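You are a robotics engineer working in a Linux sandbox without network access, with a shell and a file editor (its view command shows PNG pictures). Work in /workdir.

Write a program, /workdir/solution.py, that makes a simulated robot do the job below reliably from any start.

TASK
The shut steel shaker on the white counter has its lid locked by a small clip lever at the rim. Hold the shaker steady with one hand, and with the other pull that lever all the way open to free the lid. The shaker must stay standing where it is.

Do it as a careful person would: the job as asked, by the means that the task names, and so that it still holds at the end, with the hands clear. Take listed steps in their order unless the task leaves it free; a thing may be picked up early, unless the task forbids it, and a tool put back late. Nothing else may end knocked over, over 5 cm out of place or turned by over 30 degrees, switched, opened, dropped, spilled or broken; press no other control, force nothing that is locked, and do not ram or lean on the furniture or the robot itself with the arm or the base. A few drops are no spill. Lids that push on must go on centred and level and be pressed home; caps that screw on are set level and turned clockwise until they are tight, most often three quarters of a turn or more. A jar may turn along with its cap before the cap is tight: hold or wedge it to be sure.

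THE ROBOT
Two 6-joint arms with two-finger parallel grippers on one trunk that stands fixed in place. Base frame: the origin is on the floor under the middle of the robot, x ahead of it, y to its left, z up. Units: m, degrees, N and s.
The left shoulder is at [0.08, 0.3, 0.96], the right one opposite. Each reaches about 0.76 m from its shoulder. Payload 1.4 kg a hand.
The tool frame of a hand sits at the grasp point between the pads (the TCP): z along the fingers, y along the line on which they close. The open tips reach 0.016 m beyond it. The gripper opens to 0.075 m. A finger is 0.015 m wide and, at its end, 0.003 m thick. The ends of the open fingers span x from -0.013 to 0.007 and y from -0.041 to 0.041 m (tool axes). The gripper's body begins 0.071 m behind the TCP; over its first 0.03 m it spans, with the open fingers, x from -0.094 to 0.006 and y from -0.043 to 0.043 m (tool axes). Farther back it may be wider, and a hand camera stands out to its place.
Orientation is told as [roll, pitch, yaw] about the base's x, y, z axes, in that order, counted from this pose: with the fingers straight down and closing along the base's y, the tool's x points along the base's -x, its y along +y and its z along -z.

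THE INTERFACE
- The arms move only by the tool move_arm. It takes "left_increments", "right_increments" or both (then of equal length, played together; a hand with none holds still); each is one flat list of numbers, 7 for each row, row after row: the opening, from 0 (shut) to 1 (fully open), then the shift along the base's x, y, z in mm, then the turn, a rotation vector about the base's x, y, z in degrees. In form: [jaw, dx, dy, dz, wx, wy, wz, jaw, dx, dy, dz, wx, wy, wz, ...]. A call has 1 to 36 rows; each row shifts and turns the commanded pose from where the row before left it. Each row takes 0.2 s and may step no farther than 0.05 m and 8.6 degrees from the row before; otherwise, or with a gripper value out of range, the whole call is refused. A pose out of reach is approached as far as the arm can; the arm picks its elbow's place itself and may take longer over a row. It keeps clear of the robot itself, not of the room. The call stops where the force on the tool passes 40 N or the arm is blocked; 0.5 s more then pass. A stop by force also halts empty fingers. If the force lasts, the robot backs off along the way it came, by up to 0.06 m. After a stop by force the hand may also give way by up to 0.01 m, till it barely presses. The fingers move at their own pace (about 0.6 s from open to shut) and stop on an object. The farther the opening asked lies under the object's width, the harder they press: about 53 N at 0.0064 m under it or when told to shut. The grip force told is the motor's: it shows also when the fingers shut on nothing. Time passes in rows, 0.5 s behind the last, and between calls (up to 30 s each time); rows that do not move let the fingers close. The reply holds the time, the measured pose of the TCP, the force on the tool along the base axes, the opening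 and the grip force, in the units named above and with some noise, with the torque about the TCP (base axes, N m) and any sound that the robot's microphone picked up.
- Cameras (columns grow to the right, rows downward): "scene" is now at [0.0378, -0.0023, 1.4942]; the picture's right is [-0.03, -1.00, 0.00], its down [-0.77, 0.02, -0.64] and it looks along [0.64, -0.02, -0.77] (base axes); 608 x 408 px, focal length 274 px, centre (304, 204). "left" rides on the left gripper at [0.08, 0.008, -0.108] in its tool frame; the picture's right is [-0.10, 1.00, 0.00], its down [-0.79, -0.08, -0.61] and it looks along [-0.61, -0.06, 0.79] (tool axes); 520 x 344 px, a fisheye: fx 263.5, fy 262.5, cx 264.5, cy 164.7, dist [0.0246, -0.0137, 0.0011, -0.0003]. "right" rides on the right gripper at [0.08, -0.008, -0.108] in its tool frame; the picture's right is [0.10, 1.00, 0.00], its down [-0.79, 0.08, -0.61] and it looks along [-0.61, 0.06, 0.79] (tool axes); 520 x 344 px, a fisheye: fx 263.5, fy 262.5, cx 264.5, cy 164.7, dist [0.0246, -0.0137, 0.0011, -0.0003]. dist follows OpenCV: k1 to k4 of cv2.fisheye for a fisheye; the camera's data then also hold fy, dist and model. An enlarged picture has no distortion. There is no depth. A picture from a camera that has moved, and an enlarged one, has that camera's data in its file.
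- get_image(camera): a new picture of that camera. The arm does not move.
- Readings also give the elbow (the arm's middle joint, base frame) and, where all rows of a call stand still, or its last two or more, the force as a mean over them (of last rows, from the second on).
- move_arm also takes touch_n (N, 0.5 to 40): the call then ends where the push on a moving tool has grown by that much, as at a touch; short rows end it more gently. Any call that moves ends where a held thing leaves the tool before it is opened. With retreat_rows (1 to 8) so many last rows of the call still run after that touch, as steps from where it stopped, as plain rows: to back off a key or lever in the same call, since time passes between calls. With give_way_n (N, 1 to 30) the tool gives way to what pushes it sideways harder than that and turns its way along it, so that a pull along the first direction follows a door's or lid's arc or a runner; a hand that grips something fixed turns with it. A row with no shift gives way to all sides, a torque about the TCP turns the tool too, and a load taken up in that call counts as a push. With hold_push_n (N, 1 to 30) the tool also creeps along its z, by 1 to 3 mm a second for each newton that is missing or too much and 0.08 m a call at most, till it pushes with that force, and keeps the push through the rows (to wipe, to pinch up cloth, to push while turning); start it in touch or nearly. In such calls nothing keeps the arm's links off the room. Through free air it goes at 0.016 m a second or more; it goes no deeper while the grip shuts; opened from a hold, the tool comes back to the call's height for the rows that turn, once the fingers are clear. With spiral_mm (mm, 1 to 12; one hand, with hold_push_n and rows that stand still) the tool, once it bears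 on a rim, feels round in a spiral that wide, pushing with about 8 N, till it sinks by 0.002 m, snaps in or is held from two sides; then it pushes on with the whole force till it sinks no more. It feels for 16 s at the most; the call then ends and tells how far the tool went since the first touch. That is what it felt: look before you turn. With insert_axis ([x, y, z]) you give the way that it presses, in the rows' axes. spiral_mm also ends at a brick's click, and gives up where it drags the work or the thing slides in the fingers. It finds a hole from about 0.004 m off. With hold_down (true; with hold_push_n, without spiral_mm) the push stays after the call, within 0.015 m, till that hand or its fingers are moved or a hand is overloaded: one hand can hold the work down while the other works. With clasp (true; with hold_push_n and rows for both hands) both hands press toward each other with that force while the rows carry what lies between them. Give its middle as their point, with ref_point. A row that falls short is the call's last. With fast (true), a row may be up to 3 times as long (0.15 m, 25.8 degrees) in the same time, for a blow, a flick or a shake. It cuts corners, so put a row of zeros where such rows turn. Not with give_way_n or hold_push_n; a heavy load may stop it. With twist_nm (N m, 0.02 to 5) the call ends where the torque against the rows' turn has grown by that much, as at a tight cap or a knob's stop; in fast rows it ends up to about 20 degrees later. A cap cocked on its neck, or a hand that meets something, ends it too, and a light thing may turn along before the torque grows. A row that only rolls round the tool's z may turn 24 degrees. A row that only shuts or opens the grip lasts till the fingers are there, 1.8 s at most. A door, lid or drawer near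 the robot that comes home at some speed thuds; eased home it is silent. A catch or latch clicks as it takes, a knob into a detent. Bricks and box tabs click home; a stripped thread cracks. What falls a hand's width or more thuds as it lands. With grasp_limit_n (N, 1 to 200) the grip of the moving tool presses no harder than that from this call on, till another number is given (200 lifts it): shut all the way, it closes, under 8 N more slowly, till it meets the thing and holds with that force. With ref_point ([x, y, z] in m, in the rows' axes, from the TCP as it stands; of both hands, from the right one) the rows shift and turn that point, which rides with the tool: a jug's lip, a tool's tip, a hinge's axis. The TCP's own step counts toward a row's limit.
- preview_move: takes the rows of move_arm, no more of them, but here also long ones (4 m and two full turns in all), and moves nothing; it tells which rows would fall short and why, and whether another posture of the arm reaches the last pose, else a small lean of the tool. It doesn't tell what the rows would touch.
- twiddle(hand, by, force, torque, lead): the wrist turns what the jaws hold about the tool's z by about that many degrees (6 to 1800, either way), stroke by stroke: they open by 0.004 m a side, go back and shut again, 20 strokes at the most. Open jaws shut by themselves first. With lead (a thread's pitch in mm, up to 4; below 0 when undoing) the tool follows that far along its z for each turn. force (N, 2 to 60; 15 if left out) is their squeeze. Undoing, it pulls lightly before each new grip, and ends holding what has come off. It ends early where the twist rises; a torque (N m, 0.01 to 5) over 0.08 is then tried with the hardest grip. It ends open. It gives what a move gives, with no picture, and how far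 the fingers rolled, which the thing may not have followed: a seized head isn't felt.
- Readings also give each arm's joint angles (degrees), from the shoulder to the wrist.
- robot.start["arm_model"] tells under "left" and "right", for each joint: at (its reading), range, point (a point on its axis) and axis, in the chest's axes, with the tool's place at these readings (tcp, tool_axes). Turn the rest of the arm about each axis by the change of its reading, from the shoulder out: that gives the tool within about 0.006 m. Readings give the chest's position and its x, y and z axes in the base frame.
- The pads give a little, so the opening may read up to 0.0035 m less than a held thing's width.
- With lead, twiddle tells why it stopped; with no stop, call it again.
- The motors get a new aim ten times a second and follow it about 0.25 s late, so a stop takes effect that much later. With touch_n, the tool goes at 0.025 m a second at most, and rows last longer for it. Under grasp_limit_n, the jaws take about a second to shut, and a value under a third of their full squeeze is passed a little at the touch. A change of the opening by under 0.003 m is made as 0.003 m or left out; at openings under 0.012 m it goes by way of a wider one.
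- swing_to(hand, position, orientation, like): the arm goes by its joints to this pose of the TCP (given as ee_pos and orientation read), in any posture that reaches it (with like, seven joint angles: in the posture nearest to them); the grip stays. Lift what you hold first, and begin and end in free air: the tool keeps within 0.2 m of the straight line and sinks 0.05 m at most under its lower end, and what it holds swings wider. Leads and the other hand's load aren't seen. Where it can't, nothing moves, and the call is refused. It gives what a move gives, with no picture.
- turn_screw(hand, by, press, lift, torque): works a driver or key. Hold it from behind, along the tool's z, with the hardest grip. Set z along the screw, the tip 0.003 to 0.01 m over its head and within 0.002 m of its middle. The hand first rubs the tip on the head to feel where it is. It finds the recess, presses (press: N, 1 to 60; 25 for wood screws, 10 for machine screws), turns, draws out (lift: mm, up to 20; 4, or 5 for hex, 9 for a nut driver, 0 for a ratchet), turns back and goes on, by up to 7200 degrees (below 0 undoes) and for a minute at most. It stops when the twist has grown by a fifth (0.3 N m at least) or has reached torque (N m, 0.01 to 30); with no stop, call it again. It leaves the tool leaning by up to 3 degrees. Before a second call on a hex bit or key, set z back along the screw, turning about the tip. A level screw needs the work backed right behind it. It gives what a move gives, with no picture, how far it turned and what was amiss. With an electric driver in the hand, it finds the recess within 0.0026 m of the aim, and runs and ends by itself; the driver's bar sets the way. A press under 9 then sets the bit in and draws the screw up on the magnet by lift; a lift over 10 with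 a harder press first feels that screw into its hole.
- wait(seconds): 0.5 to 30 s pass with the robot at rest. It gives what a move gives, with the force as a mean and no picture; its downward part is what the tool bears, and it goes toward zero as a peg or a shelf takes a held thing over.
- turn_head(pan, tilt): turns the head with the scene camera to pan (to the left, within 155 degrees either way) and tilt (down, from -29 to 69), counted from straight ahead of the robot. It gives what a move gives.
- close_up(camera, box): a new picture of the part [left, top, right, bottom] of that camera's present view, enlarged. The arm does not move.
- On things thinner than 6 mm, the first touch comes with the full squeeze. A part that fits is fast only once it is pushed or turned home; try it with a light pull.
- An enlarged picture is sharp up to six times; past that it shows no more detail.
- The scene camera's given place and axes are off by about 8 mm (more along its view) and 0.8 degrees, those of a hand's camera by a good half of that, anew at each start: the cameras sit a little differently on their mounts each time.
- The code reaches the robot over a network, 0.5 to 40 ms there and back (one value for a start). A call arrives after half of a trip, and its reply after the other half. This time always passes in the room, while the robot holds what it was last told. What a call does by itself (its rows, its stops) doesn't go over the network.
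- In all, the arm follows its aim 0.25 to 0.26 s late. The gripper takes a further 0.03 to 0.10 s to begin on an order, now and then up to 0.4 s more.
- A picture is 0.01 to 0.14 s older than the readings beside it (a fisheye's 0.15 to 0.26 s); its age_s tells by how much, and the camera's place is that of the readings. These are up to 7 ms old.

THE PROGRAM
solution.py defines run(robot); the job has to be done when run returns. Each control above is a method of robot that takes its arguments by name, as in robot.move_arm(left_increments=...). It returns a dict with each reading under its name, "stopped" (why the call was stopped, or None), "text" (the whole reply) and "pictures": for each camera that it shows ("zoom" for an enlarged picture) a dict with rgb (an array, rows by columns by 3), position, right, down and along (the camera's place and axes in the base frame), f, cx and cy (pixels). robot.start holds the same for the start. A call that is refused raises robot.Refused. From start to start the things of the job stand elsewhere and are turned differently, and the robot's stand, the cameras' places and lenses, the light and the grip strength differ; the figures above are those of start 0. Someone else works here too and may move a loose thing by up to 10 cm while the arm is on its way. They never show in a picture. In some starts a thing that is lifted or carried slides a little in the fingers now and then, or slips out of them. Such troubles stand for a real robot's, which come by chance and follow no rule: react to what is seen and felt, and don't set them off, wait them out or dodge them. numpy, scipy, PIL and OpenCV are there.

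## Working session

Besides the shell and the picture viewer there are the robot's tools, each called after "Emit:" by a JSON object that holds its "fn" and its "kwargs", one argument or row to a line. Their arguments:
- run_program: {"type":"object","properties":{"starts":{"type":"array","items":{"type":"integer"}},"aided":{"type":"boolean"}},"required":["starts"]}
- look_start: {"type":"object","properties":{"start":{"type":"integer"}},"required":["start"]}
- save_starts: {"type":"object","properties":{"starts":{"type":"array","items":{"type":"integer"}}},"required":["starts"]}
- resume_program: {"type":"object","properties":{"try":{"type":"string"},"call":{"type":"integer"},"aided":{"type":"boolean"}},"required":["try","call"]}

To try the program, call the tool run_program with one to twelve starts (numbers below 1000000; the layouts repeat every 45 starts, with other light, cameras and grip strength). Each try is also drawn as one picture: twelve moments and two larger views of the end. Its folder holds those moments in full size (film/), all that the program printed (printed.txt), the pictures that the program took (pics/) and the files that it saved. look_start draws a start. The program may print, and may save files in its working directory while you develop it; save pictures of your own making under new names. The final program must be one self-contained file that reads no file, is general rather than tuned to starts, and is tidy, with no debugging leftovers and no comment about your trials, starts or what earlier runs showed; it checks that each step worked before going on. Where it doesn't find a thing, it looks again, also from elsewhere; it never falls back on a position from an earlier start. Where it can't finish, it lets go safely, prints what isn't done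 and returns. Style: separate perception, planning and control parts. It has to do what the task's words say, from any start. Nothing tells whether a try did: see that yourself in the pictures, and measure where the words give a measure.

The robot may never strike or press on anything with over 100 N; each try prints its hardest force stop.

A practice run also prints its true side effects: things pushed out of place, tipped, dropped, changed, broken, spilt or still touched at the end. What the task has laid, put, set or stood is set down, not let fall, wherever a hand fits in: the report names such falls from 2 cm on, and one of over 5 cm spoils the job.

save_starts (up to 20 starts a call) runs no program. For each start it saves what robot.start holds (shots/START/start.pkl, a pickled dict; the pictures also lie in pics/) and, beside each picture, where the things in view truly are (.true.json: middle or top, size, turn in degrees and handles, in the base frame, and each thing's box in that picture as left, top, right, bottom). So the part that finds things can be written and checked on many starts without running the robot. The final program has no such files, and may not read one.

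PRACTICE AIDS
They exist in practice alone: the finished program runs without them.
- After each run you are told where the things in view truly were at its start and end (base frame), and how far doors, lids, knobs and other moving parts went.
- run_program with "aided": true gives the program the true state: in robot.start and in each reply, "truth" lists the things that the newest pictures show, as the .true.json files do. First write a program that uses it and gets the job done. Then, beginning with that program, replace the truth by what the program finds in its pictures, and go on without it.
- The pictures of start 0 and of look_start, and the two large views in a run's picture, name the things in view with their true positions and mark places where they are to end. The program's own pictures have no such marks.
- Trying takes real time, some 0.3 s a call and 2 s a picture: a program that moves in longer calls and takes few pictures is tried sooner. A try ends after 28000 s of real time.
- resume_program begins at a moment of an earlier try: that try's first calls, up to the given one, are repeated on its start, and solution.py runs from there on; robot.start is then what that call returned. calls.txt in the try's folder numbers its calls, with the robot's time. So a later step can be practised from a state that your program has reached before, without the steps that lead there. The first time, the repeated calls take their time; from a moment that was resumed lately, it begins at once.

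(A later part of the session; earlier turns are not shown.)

```bash
cd /workdir/runs; ls; for d in 00* 01[0-6]*; do echo "=== $d"; grep -n -A28 "^def run" $d/solution.py | cut -c1-170 | head -34; done | head -330
```

```text
002_start1
005_start0
005_start10
006_start0
007_start11
007_start13
007_start15
007_start17
007_start2
007_start23
007_start24
007_start35
007_start37
007_start4
007_start6
007_start9
008_start0
009_start0
010_start0
011_start0
012_start0
013_start0
014_start0
015_start0
015_start9
016_start37
017_start0
018_start0
018_start18
018_start3
018_start37
019_start18
019_start3
019_start37
020_start0
020_start18
020_start3
020_start37
021_start0
021_start18
021_start37
=== 002_start1
=== 005_start0
3:def run(robot):
4-    s=robot.start
5-    t=[x for x in s['truth'] if x['name'].endswith('shaker')]
6-    print(json.dumps(s['truth']))
7-    c=np.array(t[0]['centre'])
8-    p=s['pictures']['scene']
9-    d=c-p['position']
10-    r=robot.turn_head(pan=float(np.degrees(np.arctan2(c[1],c[0]))),tilt=float(np.degrees(np.arctan2(-d[2],np.hypot(d[0],d[1])))))
11-    print(r['text']); print(r.keys(), r['pictures'].keys())
12-    r=robot.get_image(camera='scene')
13-    p=r['pictures']['scene']
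14-    d=c-p['position']
15-    u=p['cx']+p['f']*d@p['right']/(d@p['along']); v=p['cy']+p['f']*d@p['down']/(d@p['along'])
16-    r=robot.close_up(camera='scene',box=[int(u-65),int(v-48),int(u+65),int(v+40)])
17-    print(r['text']); print({k:(v if k!='rgb' else v.shape) for k,v in r['pictures']['zoom'].items()})
18-    r=robot.close_up(camera='scene',box=[int(u-40),int(v-45),int(u+40),int(v+5)])
19-    print(r['text']); print({k:(v if k!='rgb' else v.shape) for k,v in r['pictures']['zoom'].items()})
=== 005_start10
3:def run(robot):
4-    s=robot.start
5-    t=[x for x in s['truth'] if x['name'].endswith('shaker')]
6-    print(json.dumps(s['truth']))
7-    c=np.array(t[0]['centre'])
8-    p=s['pictures']['scene']
9-    d=c-p['position']
10-    r=robot.turn_head(pan=float(np.degrees(np.arctan2(c[1],c[0]))),tilt=float(np.degrees(np.arctan2(-d[2],np.hypot(d[0],d[1])))))
11-    print(r['text']); print(r.keys(), r['pictures'].keys())
12-    r=robot.get_image(camera='scene')
13-    p=r['pictures']['scene']
14-    d=c-p['position']
15-    u=p['cx']+p['f']*d@p['right']/(d@p['along']); v=p['cy']+p['f']*d@p['down']/(d@p['along'])
16-    r=robot.close_up(camera='scene',box=[int(u-65),int(v-48),int(u+65),int(v+40)])
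17-    print(r['text']); print({k:(v if k!='rgb' else v.shape) for k,v in r['pictures']['zoom'].items()})
18-    r=robot.close_up(camera='scene',box=[int(u-40),int(v-45),int(u+40),int(v+5)])
19-    print(r['text']); print({k:(v if k!='rgb' else v.shape) for k,v in r['pictures']['zoom'].items()})
=== 006_start0
3:def run(robot):
4-    print(os.getcwd())
5-    b=Bot(robot); C,th,u=truepose(b.truth); Z=np.array([0,0,1.])
6-    b.go('up',{h:(np.array([.29,s*.32,1.03]),b.cmd[h][1]) for h,s in(('left',1),('right',-1))})
7-    print(b.r['pictures'].keys())
8-    b.go('ready',{h:(np.array([.36,s*.30,1.16]),handR(-s*20,35)) for h,s in(('left',1),('right',-1))})
9-    for i in range(3): b.go('zero',dict(b.cmd))
10-    tab=C+.065*u+.166*Z
11-    for i,(az,dip,back,up) in enumerate([(th+180,40,.10,0),(th+180,20,.10,0),(th+180,20,.04,0),(th+180-45,20,.07,0),(th+180+35,20,.07,0)]):
12-        R=handR(az,dip); b.go('view',{'left':(tab-back*R[:,2]+up*Z,R)},hold=2)
13-        b.zoom('left',C+.14*Z+.02*u,.09,f'v{i}')
14-    for i,(az,dip,back,up) in enumerate([(25,30,.15,0),(60,20,.15,0),(85,20,.15,0)]):
15-        R=handR(az,dip); b.go('view',{'right':(C+.16*Z-back*R[:,2]+up*Z,R)},hold=2)
16-        b.zoom('right',C+.12*Z,.1,f'w{i}')
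17-    b.zoom('scene',C+.12*Z,.25)
=== 007_start11
3:def run(robot):
4-    b=Bot(robot); b.show=lambda *a:None
5-    C,th,u=truepose(b.truth); Z=np.array([0,0,1.])
6-    d=C+.09*Z-robot.start['pictures']['scene']['position']
7-    robot.turn_head(pan=float(np.degrees(np.arctan2(C[1],C[0]))),tilt=float(np.degrees(np.arctan2(-d[2],np.hypot(d[0],d[1])))))
8-    b.zoom('scene',C+.09*Z,.13,'s')
9-    S={'left':1,'right':-1}
10-    b.go('up',{h:(np.array([.28,s*.34,1.04]),b.cmd[h][1]) for h,s in S.items()})
11-    b.go('ready',{h:(np.array([.36,s*.34,1.14]),handR(0,60)) for h,s in S.items()},hold=1)
12-    for h in S:
13-        b.keep('f'+h,robot.close_up(camera=h,box=[120,70,410,262]))
14-    b.go('ready',{h:(np.array([.36,s*.34,1.18]),handR(-s*20,35)) for h,s in S.items()})
15-    ch,hh=('left','right') if th<180 else ('right','left')
16-    K={h:Kin(robot.start,h) for h in S}
17-    tab=C+.065*u+.166*Z
18-    dip=max(d for d in range(0,45,5) if d==0 or K[ch].ik(tab,handR(th+180,d))[1]<1e-3)
19-    az=np.degrees(np.arctan2(C[1]-S[hh]*.3,C[0]-.08))-S[hh]*20
20-    R=handR(az,20);b.go('view',{hh:(C+.15*Z-.14*R[:,2],R)},hold=1)
21-    b.zoom(hh,C+.11*Z,.11,'h')
22-    R=handR(th+180,dip)
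23-    for back in(.10,.045):
24-        b.go('view',{ch:(tab-back*R[:,2],R)},hold=1)
25-        b.zoom(ch,C+.14*Z+.02*u,.09,f'c{back}')
=== 007_start13
3:def run(robot):
4-    b=Bot(robot); b.show=lambda *a:None
5-    C,th,u=truepose(b.truth); Z=np.array([0,0,1.])
6-    d=C+.09*Z-robot.start['pictures']['scene']['position']
7-    robot.turn_head(pan=float(np.degrees(np.arctan2(C[1],C[0]))),tilt=float(np.degrees(np.arctan2(-d[2],np.hypot(d[0],d[1])))))
8-    b.zoom('scene',C+.09*Z,.13,'s')
9-    S={'left':1,'right':-1}
10-    b.go('up',{h:(np.array([.28,s*.34,1.04]),b.cmd[h][1]) for h,s in S.items()})
11-    b.go('ready',{h:(np.array([.36,s*.34,1.14]),handR(0,60)) for h,s in S.items()},hold=1)
12-    for h in S:
13-        b.keep('f'+h,robot.close_up(camera=h,box=[120,70,410,262]))
14-    b.go('ready',{h:(np.array([.36,s*.34,1.18]),handR(-s*20,35)) for h,s in S.items()})
15-    ch,hh=('left','right') if th<180 else ('right','left')
16-    K={h:Kin(robot.start,h) for h in S}
17-    tab=C+.065*u+.166*Z
18-    dip=max(d for d in range(0,45,5) if d==0 or K[ch].ik(tab,handR(th+180,d))[1]<1e-3)
19-    az=np.degrees(np.arctan2(C[1]-S[hh]*.3,C[0]-.08))-S[hh]*20
20-    R=handR(az,20);b.go('view',{hh:(C+.15*Z-.14*R[:,2],R)},hold=1)
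21-    b.zoom(hh,C+.11*Z,.11,'h')
22-    R=handR(th+180,dip)
23-    for back in(.10,.045):
24-        b.go('view',{ch:(tab-back*R[:,2],R)},hold=1)
25-        b.zoom(ch,C+.14*Z+.02*u,.09,f'c{back}')
=== 007_start15
3:def run(robot):
4-    b=Bot(robot); b.show=lambda *a:None
5-    C,th,u=truepose(b.truth); Z=np.array([0,0,1.])
6-    d=C+.09*Z-robot.start['pictures']['scene']['position']
7-    robot.turn_head(pan=float(np.degrees(np.arctan2(C[1],C[0]))),tilt=float(np.degrees(np.arctan2(-d[2],np.hypot(d[0],d[1])))))
8-    b.zoom('scene',C+.09*Z,.13,'s')
9-    S={'left':1,'right':-1}
10-    b.go('up',{h:(np.array([.28,s*.34,1.04]),b.cmd[h][1]) for h,s in S.items()})
11-    b.go('ready',{h:(np.array([.36,s*.34,1.14]),handR(0,60)) for h,s in S.items()},hold=1)
12-    for h in S:
13-        b.keep('f'+h,robot.close_up(camera=h,box=[120,70,410,262]))
14-    b.go('ready',{h:(np.array([.36,s*.34,1.18]),handR(-s*20,35)) for h,s in S.items()})
15-    ch,hh=('left','right') if th<180 else ('right','left')
16-    K={h:Kin(robot.start,h) for h in S}
17-    tab=C+.065*u+.166*Z
18-    dip=max(d for d in range(0,45,5) if d==0 or K[ch].ik(tab,handR(th+180,d))[1]<1e-3)
19-    az=np.degrees(np.arctan2(C[1]-S[hh]*.3,C[0]-.08))-S[hh]*20
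20-    R=handR(az,20);b.go('view',{hh:(C+.15*Z-.14*R[:,2],R)},hold=1)
21-    b.zoom(hh,C+.11*Z,.11,'h')
22-    R=handR(th+180,dip)
23-    for back in(.10,.045):
24-        b.go('view',{ch:(tab-back*R[:,2],R)},hold=1)
25-        b.zoom(ch,C+.14*Z+.02*u,.09,f'c{back}')
=== 007_start17
3:def run(robot):
4-    b=Bot(robot); b.show=lambda *a:None
5-    C,th,u=truepose(b.truth); Z=np.array([0,0,1.])
6-    d=C+.09*Z-robot.start['pictures']['scene']['position']
7-    robot.turn_head(pan=float(np.degrees(np.arctan2(C[1],C[0]))),tilt=float(np.degrees(np.arctan2(-d[2],np.hypot(d[0],d[1])))))
8-    b.zoom('scene',C+.09*Z,.13,'s')
9-    S={'left':1,'right':-1}
10-    b.go('up',{h:(np.array([.28,s*.34,1.04]),b.cmd[h][1]) for h,s in S.items()})
11-    b.go('ready',{h:(np.array([.36,s*.34,1.14]),handR(0,60)) for h,s in S.items()},hold=1)
12-    for h in S:
13-        b.keep('f'+h,robot.close_up(camera=h,box=[120,70,410,262]))
14-    b.go('ready',{h:(np.array([.36,s*.34,1.18]),handR(-s*20,35)) for h,s in S.items()})
15-    ch,hh=('left','right') if th<180 else ('right','left')
16-    K={h:Kin(robot.start,h) for h in S}
17-    tab=C+.065*u+.166*Z
18-    dip=max(d for d in range(0,45,5) if d==0 or K[ch].ik(tab,handR(th+180,d))[1]<1e-3)
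19-    az=np.degrees(np.arctan2(C[1]-S[hh]*.3,C[0]-.08))-S[hh]*20
20-    R=handR(az,20);b.go('view',{hh:(C+.15*Z-.14*R[:,2],R)},hold=1)
21-    b.zoom(hh,C+.11*Z,.11,'h')
22-    R=handR(th+180,dip)
23-    for back in(.10,.045):
24-        b.go('view',{ch:(tab-back*R[:,2],R)},hold=1)
25-        b.zoom(ch,C+.14*Z+.02*u,.09,f'c{back}')
=== 007_start2
3:def run(robot):
4-    b=Bot(robot); b.show=lambda *a:None
5-    C,th,u=truepose(b.truth); Z=np.array([0,0,1.])
6-    d=C+.09*Z-robot.start['pictures']['scene']['position']
7-    robot.turn_head(pan=float(np.degrees(np.arctan2(C[1],C[0]))),tilt=float(np.degrees(np.arctan2(-d[2],np.hypot(d[0],d[1])))))
8-    b.zoom('scene',C+.09*Z,.13,'s')
9-    S={'left':1,'right':-1}
10-    b.go('up',{h:(np.array([.28,s*.34,1.04]),b.cmd[h][1]) for h,s in S.items()})
11-    b.go('ready',{h:(np.array([.36,s*.34,1.14]),handR(0,60)) for h,s in S.items()},hold=1)
12-    for h in S:
13-        b.keep('f'+h,robot.close_up(camera=h,box=[120,70,410,262]))
14-    b.go('ready',{h:(np.array([.36,s*.34,1.18]),handR(-s*20,35)) for h,s in S.items()})
15-    ch,hh=('left','right') if th<180 else ('right','left')
16-    K={h:Kin(robot.start,h) for h in S}
17-    tab=C+.065*u+.166*Z
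18-    dip=max(d for d in range(0,45,5) if d==0 or K[ch].ik(tab,handR(th+180,d))[1]<1e-3)
19-    az=np.degrees(np.arctan2(C[1]-S[hh]*.3,C[0]-.08))-S[hh]*20
20-    R=handR(az,20);b.go('view',{hh:(C+.15*Z-.14*R[:,2],R)},hold=1)
21-    b.zoom(hh,C+.11*Z,.11,'h')
22-    R=handR(th+180,dip)
23-    for back in(.10,.045):
24-        b.go('view',{ch:(tab-back*R[:,2],R)},hold=1)
25-        b.zoom(ch,C+.14*Z+.02*u,.09,f'c{back}')
=== 007_start23
3:def run(robot):
4-    b=Bot(robot); b.show=lambda *a:None
5-    C,th,u=truepose(b.truth); Z=np.array([0,0,1.])
6-    d=C+.09*Z-robot.start['pictures']['scene']['position']
7-    robot.turn_head(pan=float(np.degrees(np.arctan2(C[1],C[0]))),tilt=float(np.degrees(np.arctan2(-d[2],np.hypot(d[0],d[1])))))
8-    b.zoom('scene',C+.09*Z,.13,'s')
9-    S={'left':1,'right':-1}
10-    b.go('up',{h:(np.array([.28,s*.34,1.04]),b.cmd[h][1]) for h,s in S.items()})
11-    b.go('ready',{h:(np.array([.36,s*.34,1.14]),handR(0,60)) for h,s in S.items()},hold=1)
12-    for h in S:
13-        b.keep('f'+h,robot.close_up(camera=h,box=[120,70,410,262]))
14-    b.go('ready',{h:(np.array([.36,s*.34,1.18]),handR(-s*20,35)) for h,s in S.items()})
15-    ch,hh=('left','right') if th<180 else ('right','left')
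16-    K={h:Kin(robot.start,h) for h in S}
17-    tab=C+.065*u+.166*Z
18-    dip=max(d for d in range(0,45,5) if d==0 or K[ch].ik(tab,handR(th+180,d))[1]<1e-3)
19-    az=np.degrees(np.arctan2(C[1]-S[hh]*.3,C[0]-.08))-S[hh]*20
20-    R=handR(az,20);b.go('view',{hh:(C+.15*Z-.14*R[:,2],R)},hold=1)
21-    b.zoom(hh,C+.11*Z,.11,'h')
22-    R=handR(th+180,dip)
23-    for back in(.10,.045):
24-        b.go('view',{ch:(tab-back*R[:,2],R)},hold=1)
25-        b.zoom(ch,C+.14*Z+.02*u,.09,f'c{back}')
=== 007_start24
3:def run(robot):
4-    b=Bot(robot); b.show=lambda *a:None
5-    C,th,u=truepose(b.truth); Z=np.array([0,0,1.])
6-    d=C+.09*Z-robot.start['pictures']['scene']['position']
7-    robot.turn_head(pan=float(np.degrees(np.arctan2(C[1],C[0]))),tilt=float(np.degrees(np.arctan2(-d[2],np.hypot(d[0],d[1])))))
8-    b.zoom('scene',C+.09*Z,.13,'s')
9-    S={'left':1,'right':-1}
10-    b.go('up',{h:(np.array([.28,s*.34,1.04]),b.cmd[h][1]) for h,s in S.items()})
11-    b.go('ready',{h:(np.array([.36,s*.34,1.14]),handR(0,60)) for h,s in S.items()},hold=1)
12-    for h in S:
13-        b.keep('f'+h,robot.close_up(camera=h,box=[120,70,410,262]))
14-    b.go('ready',{h:(np.array([.36,s*.34,1.18]),handR(-s*20,35)) for h,s in S.items()})
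15-    ch,hh=('left','right') if th<180 else ('right','left')
16-    K={h:Kin(robot.start,h) for h in S}
17-    tab=C+.065*u+.166*Z
18-    dip=max(d for d in range(0,45,5) if d==0 or K[ch].ik(tab,handR(th+180,d))[1]<1e-3)
19-    az=np.degrees(np.arctan2(C[1]-S[hh]*.3,C[0]-.08))-S[hh]*20
20-    R=handR(az,20);b.go('view',{hh:(C+.15*Z-.14*R[:,2],R)},hold=1)
21-    b.zoom(hh,C+.11*Z,.11,'h')
22-    R=handR(th+180,dip)
23-    for back in(.10,.045):
24-        b.go('view',{ch:(tab-back*R[:,2],R)},hold=1)
25-        b.zoom(ch,C+.14*Z+.02*u,.09,f'c{back}')
=== 007_start35
3:def run(robot):
4-    b=Bot(robot); b.show=lambda *a:None
5-    C,th,u=truepose(b.truth); Z=np.array([0,0,1.])
6-    d=C+.09*Z-robot.start['pictures']['scene']['position']
7-    robot.turn_head(pan=float(np.degrees(np.arctan2(C[1],C[0]))),tilt=float(np.degrees(np.arctan2(-d[2],np.hypot(d[0],d[1])))))
8-    b.zoom('scene',C+.09*Z,.13,'s')
9-    S={'left':1,'right':-1}
10-    b.go('up',{h:(np.array([.28,s*.34,1.04]),b.cmd[h][1]) for h,s in S.items()})
11-    b.go('ready',{h:(np.array([.36,s*.34,1.14]),handR(0,60)) for h,s in S.items()},hold=1)
12-    for h in S:
13-        b.keep('f'+h,robot.close_up(camera=h,box=[120,70,410,262]))
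14-    b.go('ready',{h:(np.array([.36,s*.34,1.18]),handR(-s*20,35)) for h,s in S.items()})
15-    ch,hh=('left','right') if th<180 else ('right','left')
16-    K={h:Kin(robot.start,h) for h in S}
17-    tab=C+.065*u+.166*Z
18-    dip=max(d for d in range(0,45,5) if d==0 or K[ch].ik(tab,handR(th+180,d))[1]<1e-3)
19-    az=np.degrees(np.arctan2(C[1]-S[hh]*.3,C[0]-.08))-S[hh]*20
20-    R=handR(az,20);b.go('view',{hh:(C+.15*Z-.14*R[:,2],R)},hold=1)
21-    b.zoom(hh,C+.11*Z,.11,'h')
22-    R=handR(th+180,dip)
23-    for back in(.10,.045):
24-        b.go('view',{ch:(tab-back*R[:,2],R)},hold=1)
25-        b.zoom(ch,C+.14*Z+.02*u,.09,f'c{back}')
=== 007_start37
3:def run(robot):
4-    b=Bot(robot); b.show=lambda *a:None
5-    C,th,u=truepose(b.truth); Z=np.array([0,0,1.])
6-    d=C+.09*Z-robot.start['pictures']['scene']['position']
7-    robot.turn_head(pan=float(np.degrees(np.arctan2(C[1],C[0]))),tilt=float(np.degrees(np.arctan2(-d[2],np.hypot(d[0],d[1])))))
8-    b.zoom('scene',C+.09*Z,.13,'s')
9-    S={'left':1,'right':-1}
10-    b.go('up',{h:(np.array([.28,s*.34,1.04]),b.cmd[h][1]) for h,s in S.items()})
11-    b.go('ready',{h:(np.array([.36,s*.34,1.14]),handR(0,60)) for h,s in S.items()},hold=1)
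12-    for h in S:
13-        b.keep('f'+h,robot.close_up(camera=h,box=[120,70,410,262]))
14-    b.go('ready',{h:(np.array([.36,s*.34,1.18]),handR(-s*20,35)) for h,s in S.items()})
15-    ch,hh=('left','right') if th<180 else ('right','left')
16-    K={h:Kin(robot.start,h) for h in S}
17-    tab=C+.065*u+.166*Z
18-    dip=max(d for d in range(0,45,5) if d==0 or K[ch].ik(tab,handR(th+180,d))[1]<1e-3)
19-    az=np.degrees(np.arctan2(C[1]-S[hh]*.3,C[0]-.08))-S[hh]*20
20-    R=handR(az,20);b.go('view',{hh:(C+.15*Z-.14*R[:,2],R)},hold=1)
21-    b.zoom(hh,C+.11*Z,.11,'h')
22-    R=handR(th+180,dip)
23-    for back in(.10,.045):
24-        b.go('view',{ch:(tab-back*R[:,2],R)},hold=1)
25-        b.zoom(ch,C+.14*Z+.02*u,.09,f'c{back}')
=== 007_start4
3:def run(robot):
4-    b=Bot(robot); b.show=lambda *a:None
5-    C,th,u=truepose(b.truth); Z=np.array([0,0,1.])
6-    d=C+.09*Z-robot.start['pictures']['scene']['position']
7-    robot.turn_head(pan=float(np.degrees(np.arctan2(C[1],C[0]))),tilt=float(np.degrees(np.arctan2(-d[2],np.hypot(d[0],d[1])))))
8-    b.zoom('scene',C+.09*Z,.13,'s')
9-    S={'left':1,'right':-1}
10-    b.go('up',{h:(np.array([.28,s*.34,1.04]),b.cmd[h][1]) for h,s in S.items()})
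11-    b.go('ready',{h:(np.array([.36,s*.34,1.14]),handR(0,60)) for h,s in S.items()},hold=1)
12-    for h in S:
13-        b.keep('f'+h,robot.close_up(camera=h,box=[120,70,410,262]))
14-    b.go('ready',{h:(np.array([.36,s*.34,1.18]),handR(-s*20,35)) for h,s in S.items()})
15-    ch,hh=('left','right') if th<180 else ('right','left')
16-    K={h:Kin(robot.start,h) for h in S}
17-    tab=C+.065*u+.166*Z
18-    dip=max(d for d in range(0,45,5) if d==0 or K[ch].ik(tab,handR(th+180,d))[1]<1e-3)
19-    az=np.degrees(np.arctan2(C[1]-S[hh]*.3,C[0]-.08))-S[hh]*20
20-    R=handR(az,20);b.go('view',{hh:(C+.15*Z-.14*R[:,2],R)},hold=1)
21-    b.zoom(hh,C+.11*Z,.11,'h')
22-    R=handR(th+180,dip)
23-    for back in(.10,.045):
24-        b.go('view',{ch:(tab-back*R[:,2],R)},hold=1)
25-        b.zoom(ch,C+.14*Z+.02*u,.09,f'c{back}')
=== 007_start6
3:def run(robot):
4-    b=Bot(robot); b.show=lambda *a:None
5-    C,th,u=truepose(b.truth); Z=np.array([0,0,1.])
6-    d=C+.09*Z-robot.start['pictures']['scene']['position']
7-    robot.turn_head(pan=float(np.degrees(np.arctan2(C[1],C[0]))),tilt=float(np.degrees(np.arctan2(-d[2],np.hypot(d[0],d[1])))))
8-    b.zoom('scene',C+.09*Z,.13,'s')
9-    S={'left':1,'right':-1}
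10-    b.go('up',{h:(np.array([.28,s*.34,1.04]),b.cmd[h][1]) for h,s in S.items()})
11-    b.go('ready',{h:(np.array([.36,s*.34,1.14]),handR(0,60)) for h,s in S.items()},hold=1)
12-    for h in S:
13-        b.keep('f'+h,robot.close_up(camera=h,box=[120,70,410,262]))
14-    b.go('ready',{h:(np.array([.36,s*.34,1.18]),handR(-s*20,35)) for h,s in S.items()})
15-    ch,hh=('left','right') if th<180 else ('right','left')
16-    K={h:Kin(robot.start,h) for h in S}
17-    tab=C+.065*u+.166*Z
18-    dip=max(d for d in range(0,45,5) if d==0 or K[ch].ik(tab,handR(th+180,d))[1]<1e-3)
19-    az=np.degrees(np.arctan2(C[1]-S[hh]*.3,C[0]-.08))-S[hh]*20
20-    R=handR(az,20);b.go('view',{hh:(C+.15*Z-.14*R[:,2],R)},hold=1)
21-    b.zoom(hh,C+.11*Z,.11,'h')
22-    R=handR(th+180,dip)
23-    for back in(.10,.045):
24-        b.go('view',{ch:(tab-back*R[:,2],R)},hold=1)
25-        b.zoom(ch,C+.14*Z+.02*u,.09,f'c{back}')
=== 007_start9
3:def run(robot):
4-    b=Bot(robot); b.show=lambda *a:None
5-    C,th,u=truepose(b.truth); Z=np.array([0,0,1.])
6-    d=C+.09*Z-robot.start['pictures']['scene']['position']
7-    robot.turn_head(pan=float(np.degrees(np.arctan2(C[1],C[0]))),tilt=float(np.degrees(np.arctan2(-d[2],np.hypot(d[0],d[1])))))
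8-    b.zoom('scene',C+.09*Z,.13,'s')
9-    S={'left':1,'right':-1}
10-    b.go('up',{h:(np.array([.28,s*.34,1.04]),b.cmd[h][1]) for h,s in S.items()})
11-    b.go('ready',{h:(np.array([.36,s*.34,1.14]),handR(0,60)) for h,s in S.items()},hold=1)
12-    for h in S:
13-        b.keep('f'+h,robot.close_up(camera=h,box=[120,70,410,262]))
14-    b.go('ready',{h:(np.array([.36,s*.34,1.18]),handR(-s*20,35)) for h,s in S.items()})grep: 002_start1/solution.py: No such file or directory
```

```bash
cd /workdir/runs; for d in 008_start0 009_start0 010_start0 011_start0 013_start0; do echo "=== $d"; sed -n '/^def run/,$p' $d/solution.py | cut -c1-150 | head -16; done; cat /workdir/dev/reach2.py | head -24 | cut -c1-170
```

```text
=== 008_start0
def run(robot):
    b=Rig(robot); S=truepose(robot.start['truth']); b.ready()
    H,P='right','left'; beta=68
    tip=np.sqrt(WALL_RADIUS**2-.0375**2)
    G=hand_pose(rot(beta*EZ)@[tip,0,0]+.11*EZ,beta+180,10).backed(.016)
    b.go('view',{H:S@G.backed(.08)},hold=1); SH=b.look(H,S,True)
    b.settle('near',H,SH@G.backed(.02)); SH=b.look(H,SH)
    b.settle('near',H,SH@G.backed(.004),step=.008); SH=b.look(H,SH); b.truth()
    b.settle('touch',H,SH@G.backed(-.001),step=.002); SH=b.look(H,SH); b.truth()
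    for f in (6,12,20,35):
        b.go('grip%d'%f,{H:b.cmd[H]},hold=6,jaw={H:0},grasp_limit_n=f); b.truth()
        if b.r[H+'_opening']<.05: break
    SH=b.look(H,SH)
=== 009_start0
def run(robot):
    b=Rig(robot); S=truepose(robot.start['truth']); b.ready()
    H,P='right','left'; beta=80
    G=hand_pose(LID_TOP*EZ,beta+180,25); G=G.shifted(-G.R@[.005,0,.013])
    b.go('view',{H:S@G.backed(.10)},hold=1); SH=b.look(H,S,True)
    T=hand_pose([.066,0,.167],180,25); T=T.backed(.006)
    b.go('view',{P:S@T.backed(.08)},hold=1,jaw={P:.5}); SP=b.look(P,S,True)
    b.settle('near',H,SH@G.shifted(.015*EZ),jaw={H:.25})
    b.go('touch',{H:b.cmd[H].shifted(-.02*EZ)},step=.004,hold=2); b.truth()
    for i in range(3):
        b.go('press',{H:b.cmd[H].shifted(-.01*EZ)},step=.004,hold=2); print((SH@G).step_to(b.pose(H)))
    b.truth()
    SP=b.look(P,SP)
    b.settle('near',P,SP@T.backed(.02)); SP=b.look(P,SP)
    b.settle('at',P,SP@T,step=.008); SP=b.look(P,SP)
    b.go('grip',{P:b.cmd[P]},hold=4,jaw={P:0},grasp_limit_n=25); b.truth()
=== 010_start0
def run(robot):
    b=Rig(robot); S=truepose(robot.start['truth']); b.ready()
    H,P='right','left'; beta=80
    G=hand_pose(LID_TOP*EZ,beta+180,25); G=G.shifted(-G.R@[.005,0,.013])
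    b.go('view',{H:S@G.backed(.10)},hold=1); SH=b.look(H,S,True)
    T=hand_pose([.066,0,.167],180,25); T=T.backed(.006)
    b.go('view',{P:S@T.backed(.08)},hold=1,jaw={P:.5}); SP=b.look(P,S,True)
    b.settle('near',H,SH@G.shifted(.012*EZ),jaw={H:.25}); SH=b.look(H,SH)
    b.go('touch',{H:SH@G},step=.004,hold=2)
    for f in (4,8,12,16,20):
        b.go('press%d'%f,{H:b.load(H,SH@G,-f*EZ)},step=.008,turn=2,hold=2); print(*[x.round(4) for x in (SH@G).step_to(b.pose(H))])
    b.truth(); b.look(H,SH)
    SP=b.look(P,SP)
    b.settle('near',P,SP@T.backed(.02)); SP=b.look(P,SP)
    b.settle('at',P,SP@T,step=.008); SP=b.look(P,SP)
    b.go('grip',{P:b.cmd[P]},hold=4,jaw={P:0},grasp_limit_n=20); b.truth()
=== 011_start0
def run(robot):
    b=Rig(robot); S=truepose(robot.start['truth']); b.ready()
    H,P='right','left'; beta=80
    G=hand_pose(LID_TOP*EZ,beta+180,25); G=G.shifted(-G.R@[.005,0,.013])
    b.go('view',{H:S@G.backed(.10)},hold=1); SH=b.look(H,S,True)
    T=hand_pose([.066,0,.167],180,25); T=T.backed(.006)
    b.go('view',{P:S@T.backed(.08)},hold=1,jaw={P:.5}); SP=b.look(P,S,True)
    b.settle('near',H,SH@G.shifted(.012*EZ),jaw={H:.25}); SH=b.look(H,SH)
    b.go('touch',{H:SH@G},step=.004,hold=2)
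    for k in range(3):
        try:
            b.go('hold',{H:b.cmd[H]},hold=30,hold_push_n=15,hold_down=True,insert_axis=[0,0,-1]); print(*[x.round(4) for x in (SH@G).step_to(b.pose(H)
        except robot.Refused as e:
            print('REFUSED',e); break
    b.truth(); b.look(H,SH)
    b.r=robot.wait(seconds=2); print(b.r['text'])
=== 013_start0
def run(robot):
    b=Rig(robot); S=truepose(robot.start['truth']); b.ready()
    H,P='right','left'; beta=80
    G=hand_pose(LID_TOP*EZ,beta+180,25); G=G.shifted(-G.R@[.005,0,.013])
    b.go('view',{H:S@G.backed(.10)},hold=1); SH=b.look(H,S,True)
    T=hand_pose([.058,0,.159],180,25); T=T.backed(.015)
    b.go('view',{P:S@T.backed(.08)},hold=1,jaw={P:.4}); SP=b.look(P,S,True)
    b.settle('near',H,SH@G.shifted(.012*EZ),jaw={H:.25}); SH=b.look(H,SH)
    b.go('touch',{H:SH@G},step=.004,hold=2)
    b.go('press',{H:b.load(H,SH@G,-7*EZ)},step=.008,turn=2,hold=2)
    b.settle('near',P,SP@T.backed(.02)); SP=b.look(P,SP)
    b.settle('at',P,SP@T,step=.008,n=4); SP=b.look(P,SP)
    b.go('grip',{P:b.cmd[P]},hold=4,jaw={P:0}); b.truth(); b.look(P,SP)
    X=b.pose(P)
    for f in (3,6,9,12,15,18,21,24):
        b.go('turn%.1f'%f,{P:X.turned(f*SP.R[:,1],SP.apply(LEVER_PIVOT+[0,0,.02]))},step=.005,turn=1,hold=2); print('   moved',*[(SP.R.T@x).round(4) f
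import pickle
from sol import *
L=pickle.load(open('layouts.pkl','rb'))
def corner(beta,dip,roll,w=.07):
    # upper tip on the lid, lower tip on the wall
    d=np.radians(dip); ru=WALL_RADIUS-w*np.sin(d); zu=np.interp(ru,[.025,.04,.052],[.172,.166,.162])
    mid=np.array([(ru+WALL_RADIUS)/2,0,zu-w*np.cos(d)/2])
    return standing(np.zeros(3),beta)@hand_pose(mid,180,dip,roll).backed(.015)
for n,(C,th) in enumerate(L):
    d=pickle.load(open(f'../shots/{n}/start.pkl','rb'));K={s:Kinematics(d,s) for s in SIDES}
    S=standing(C,th);out=f'{n:2d} {C[:2].round(2)} {th:.0f}'
    for P,H in (('left','right'),('right','left')):
        q0=np.array([0,20,100,0,90,0.])
        ok=[dip for dip in range(-20,50,5) if K[P].solve(S@hand_pose([.056,0,.16],180,dip).backed(.015),q0,4) is not None and K[P].solve(S@hand_pose([.056,0,.16],180,dip)
        if not ok: continue
        out+=f' | P {P[0]} {ok[0]}..{ok[-1]} H:'
        for beta in (65,80,95,110):
            b=beta*SIDES[P]
            ok=[dip for dip in range(5,45,5) if K[H].solve(S@corner(b,dip,90),q0,4) is not None and K[H].solve(S@corner(b,dip,-90),q0,4) is not None]
            out+=f' {beta}:{ok[0]}..{ok[-1]}' if ok else f' {beta}:-'
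    print(out)
```

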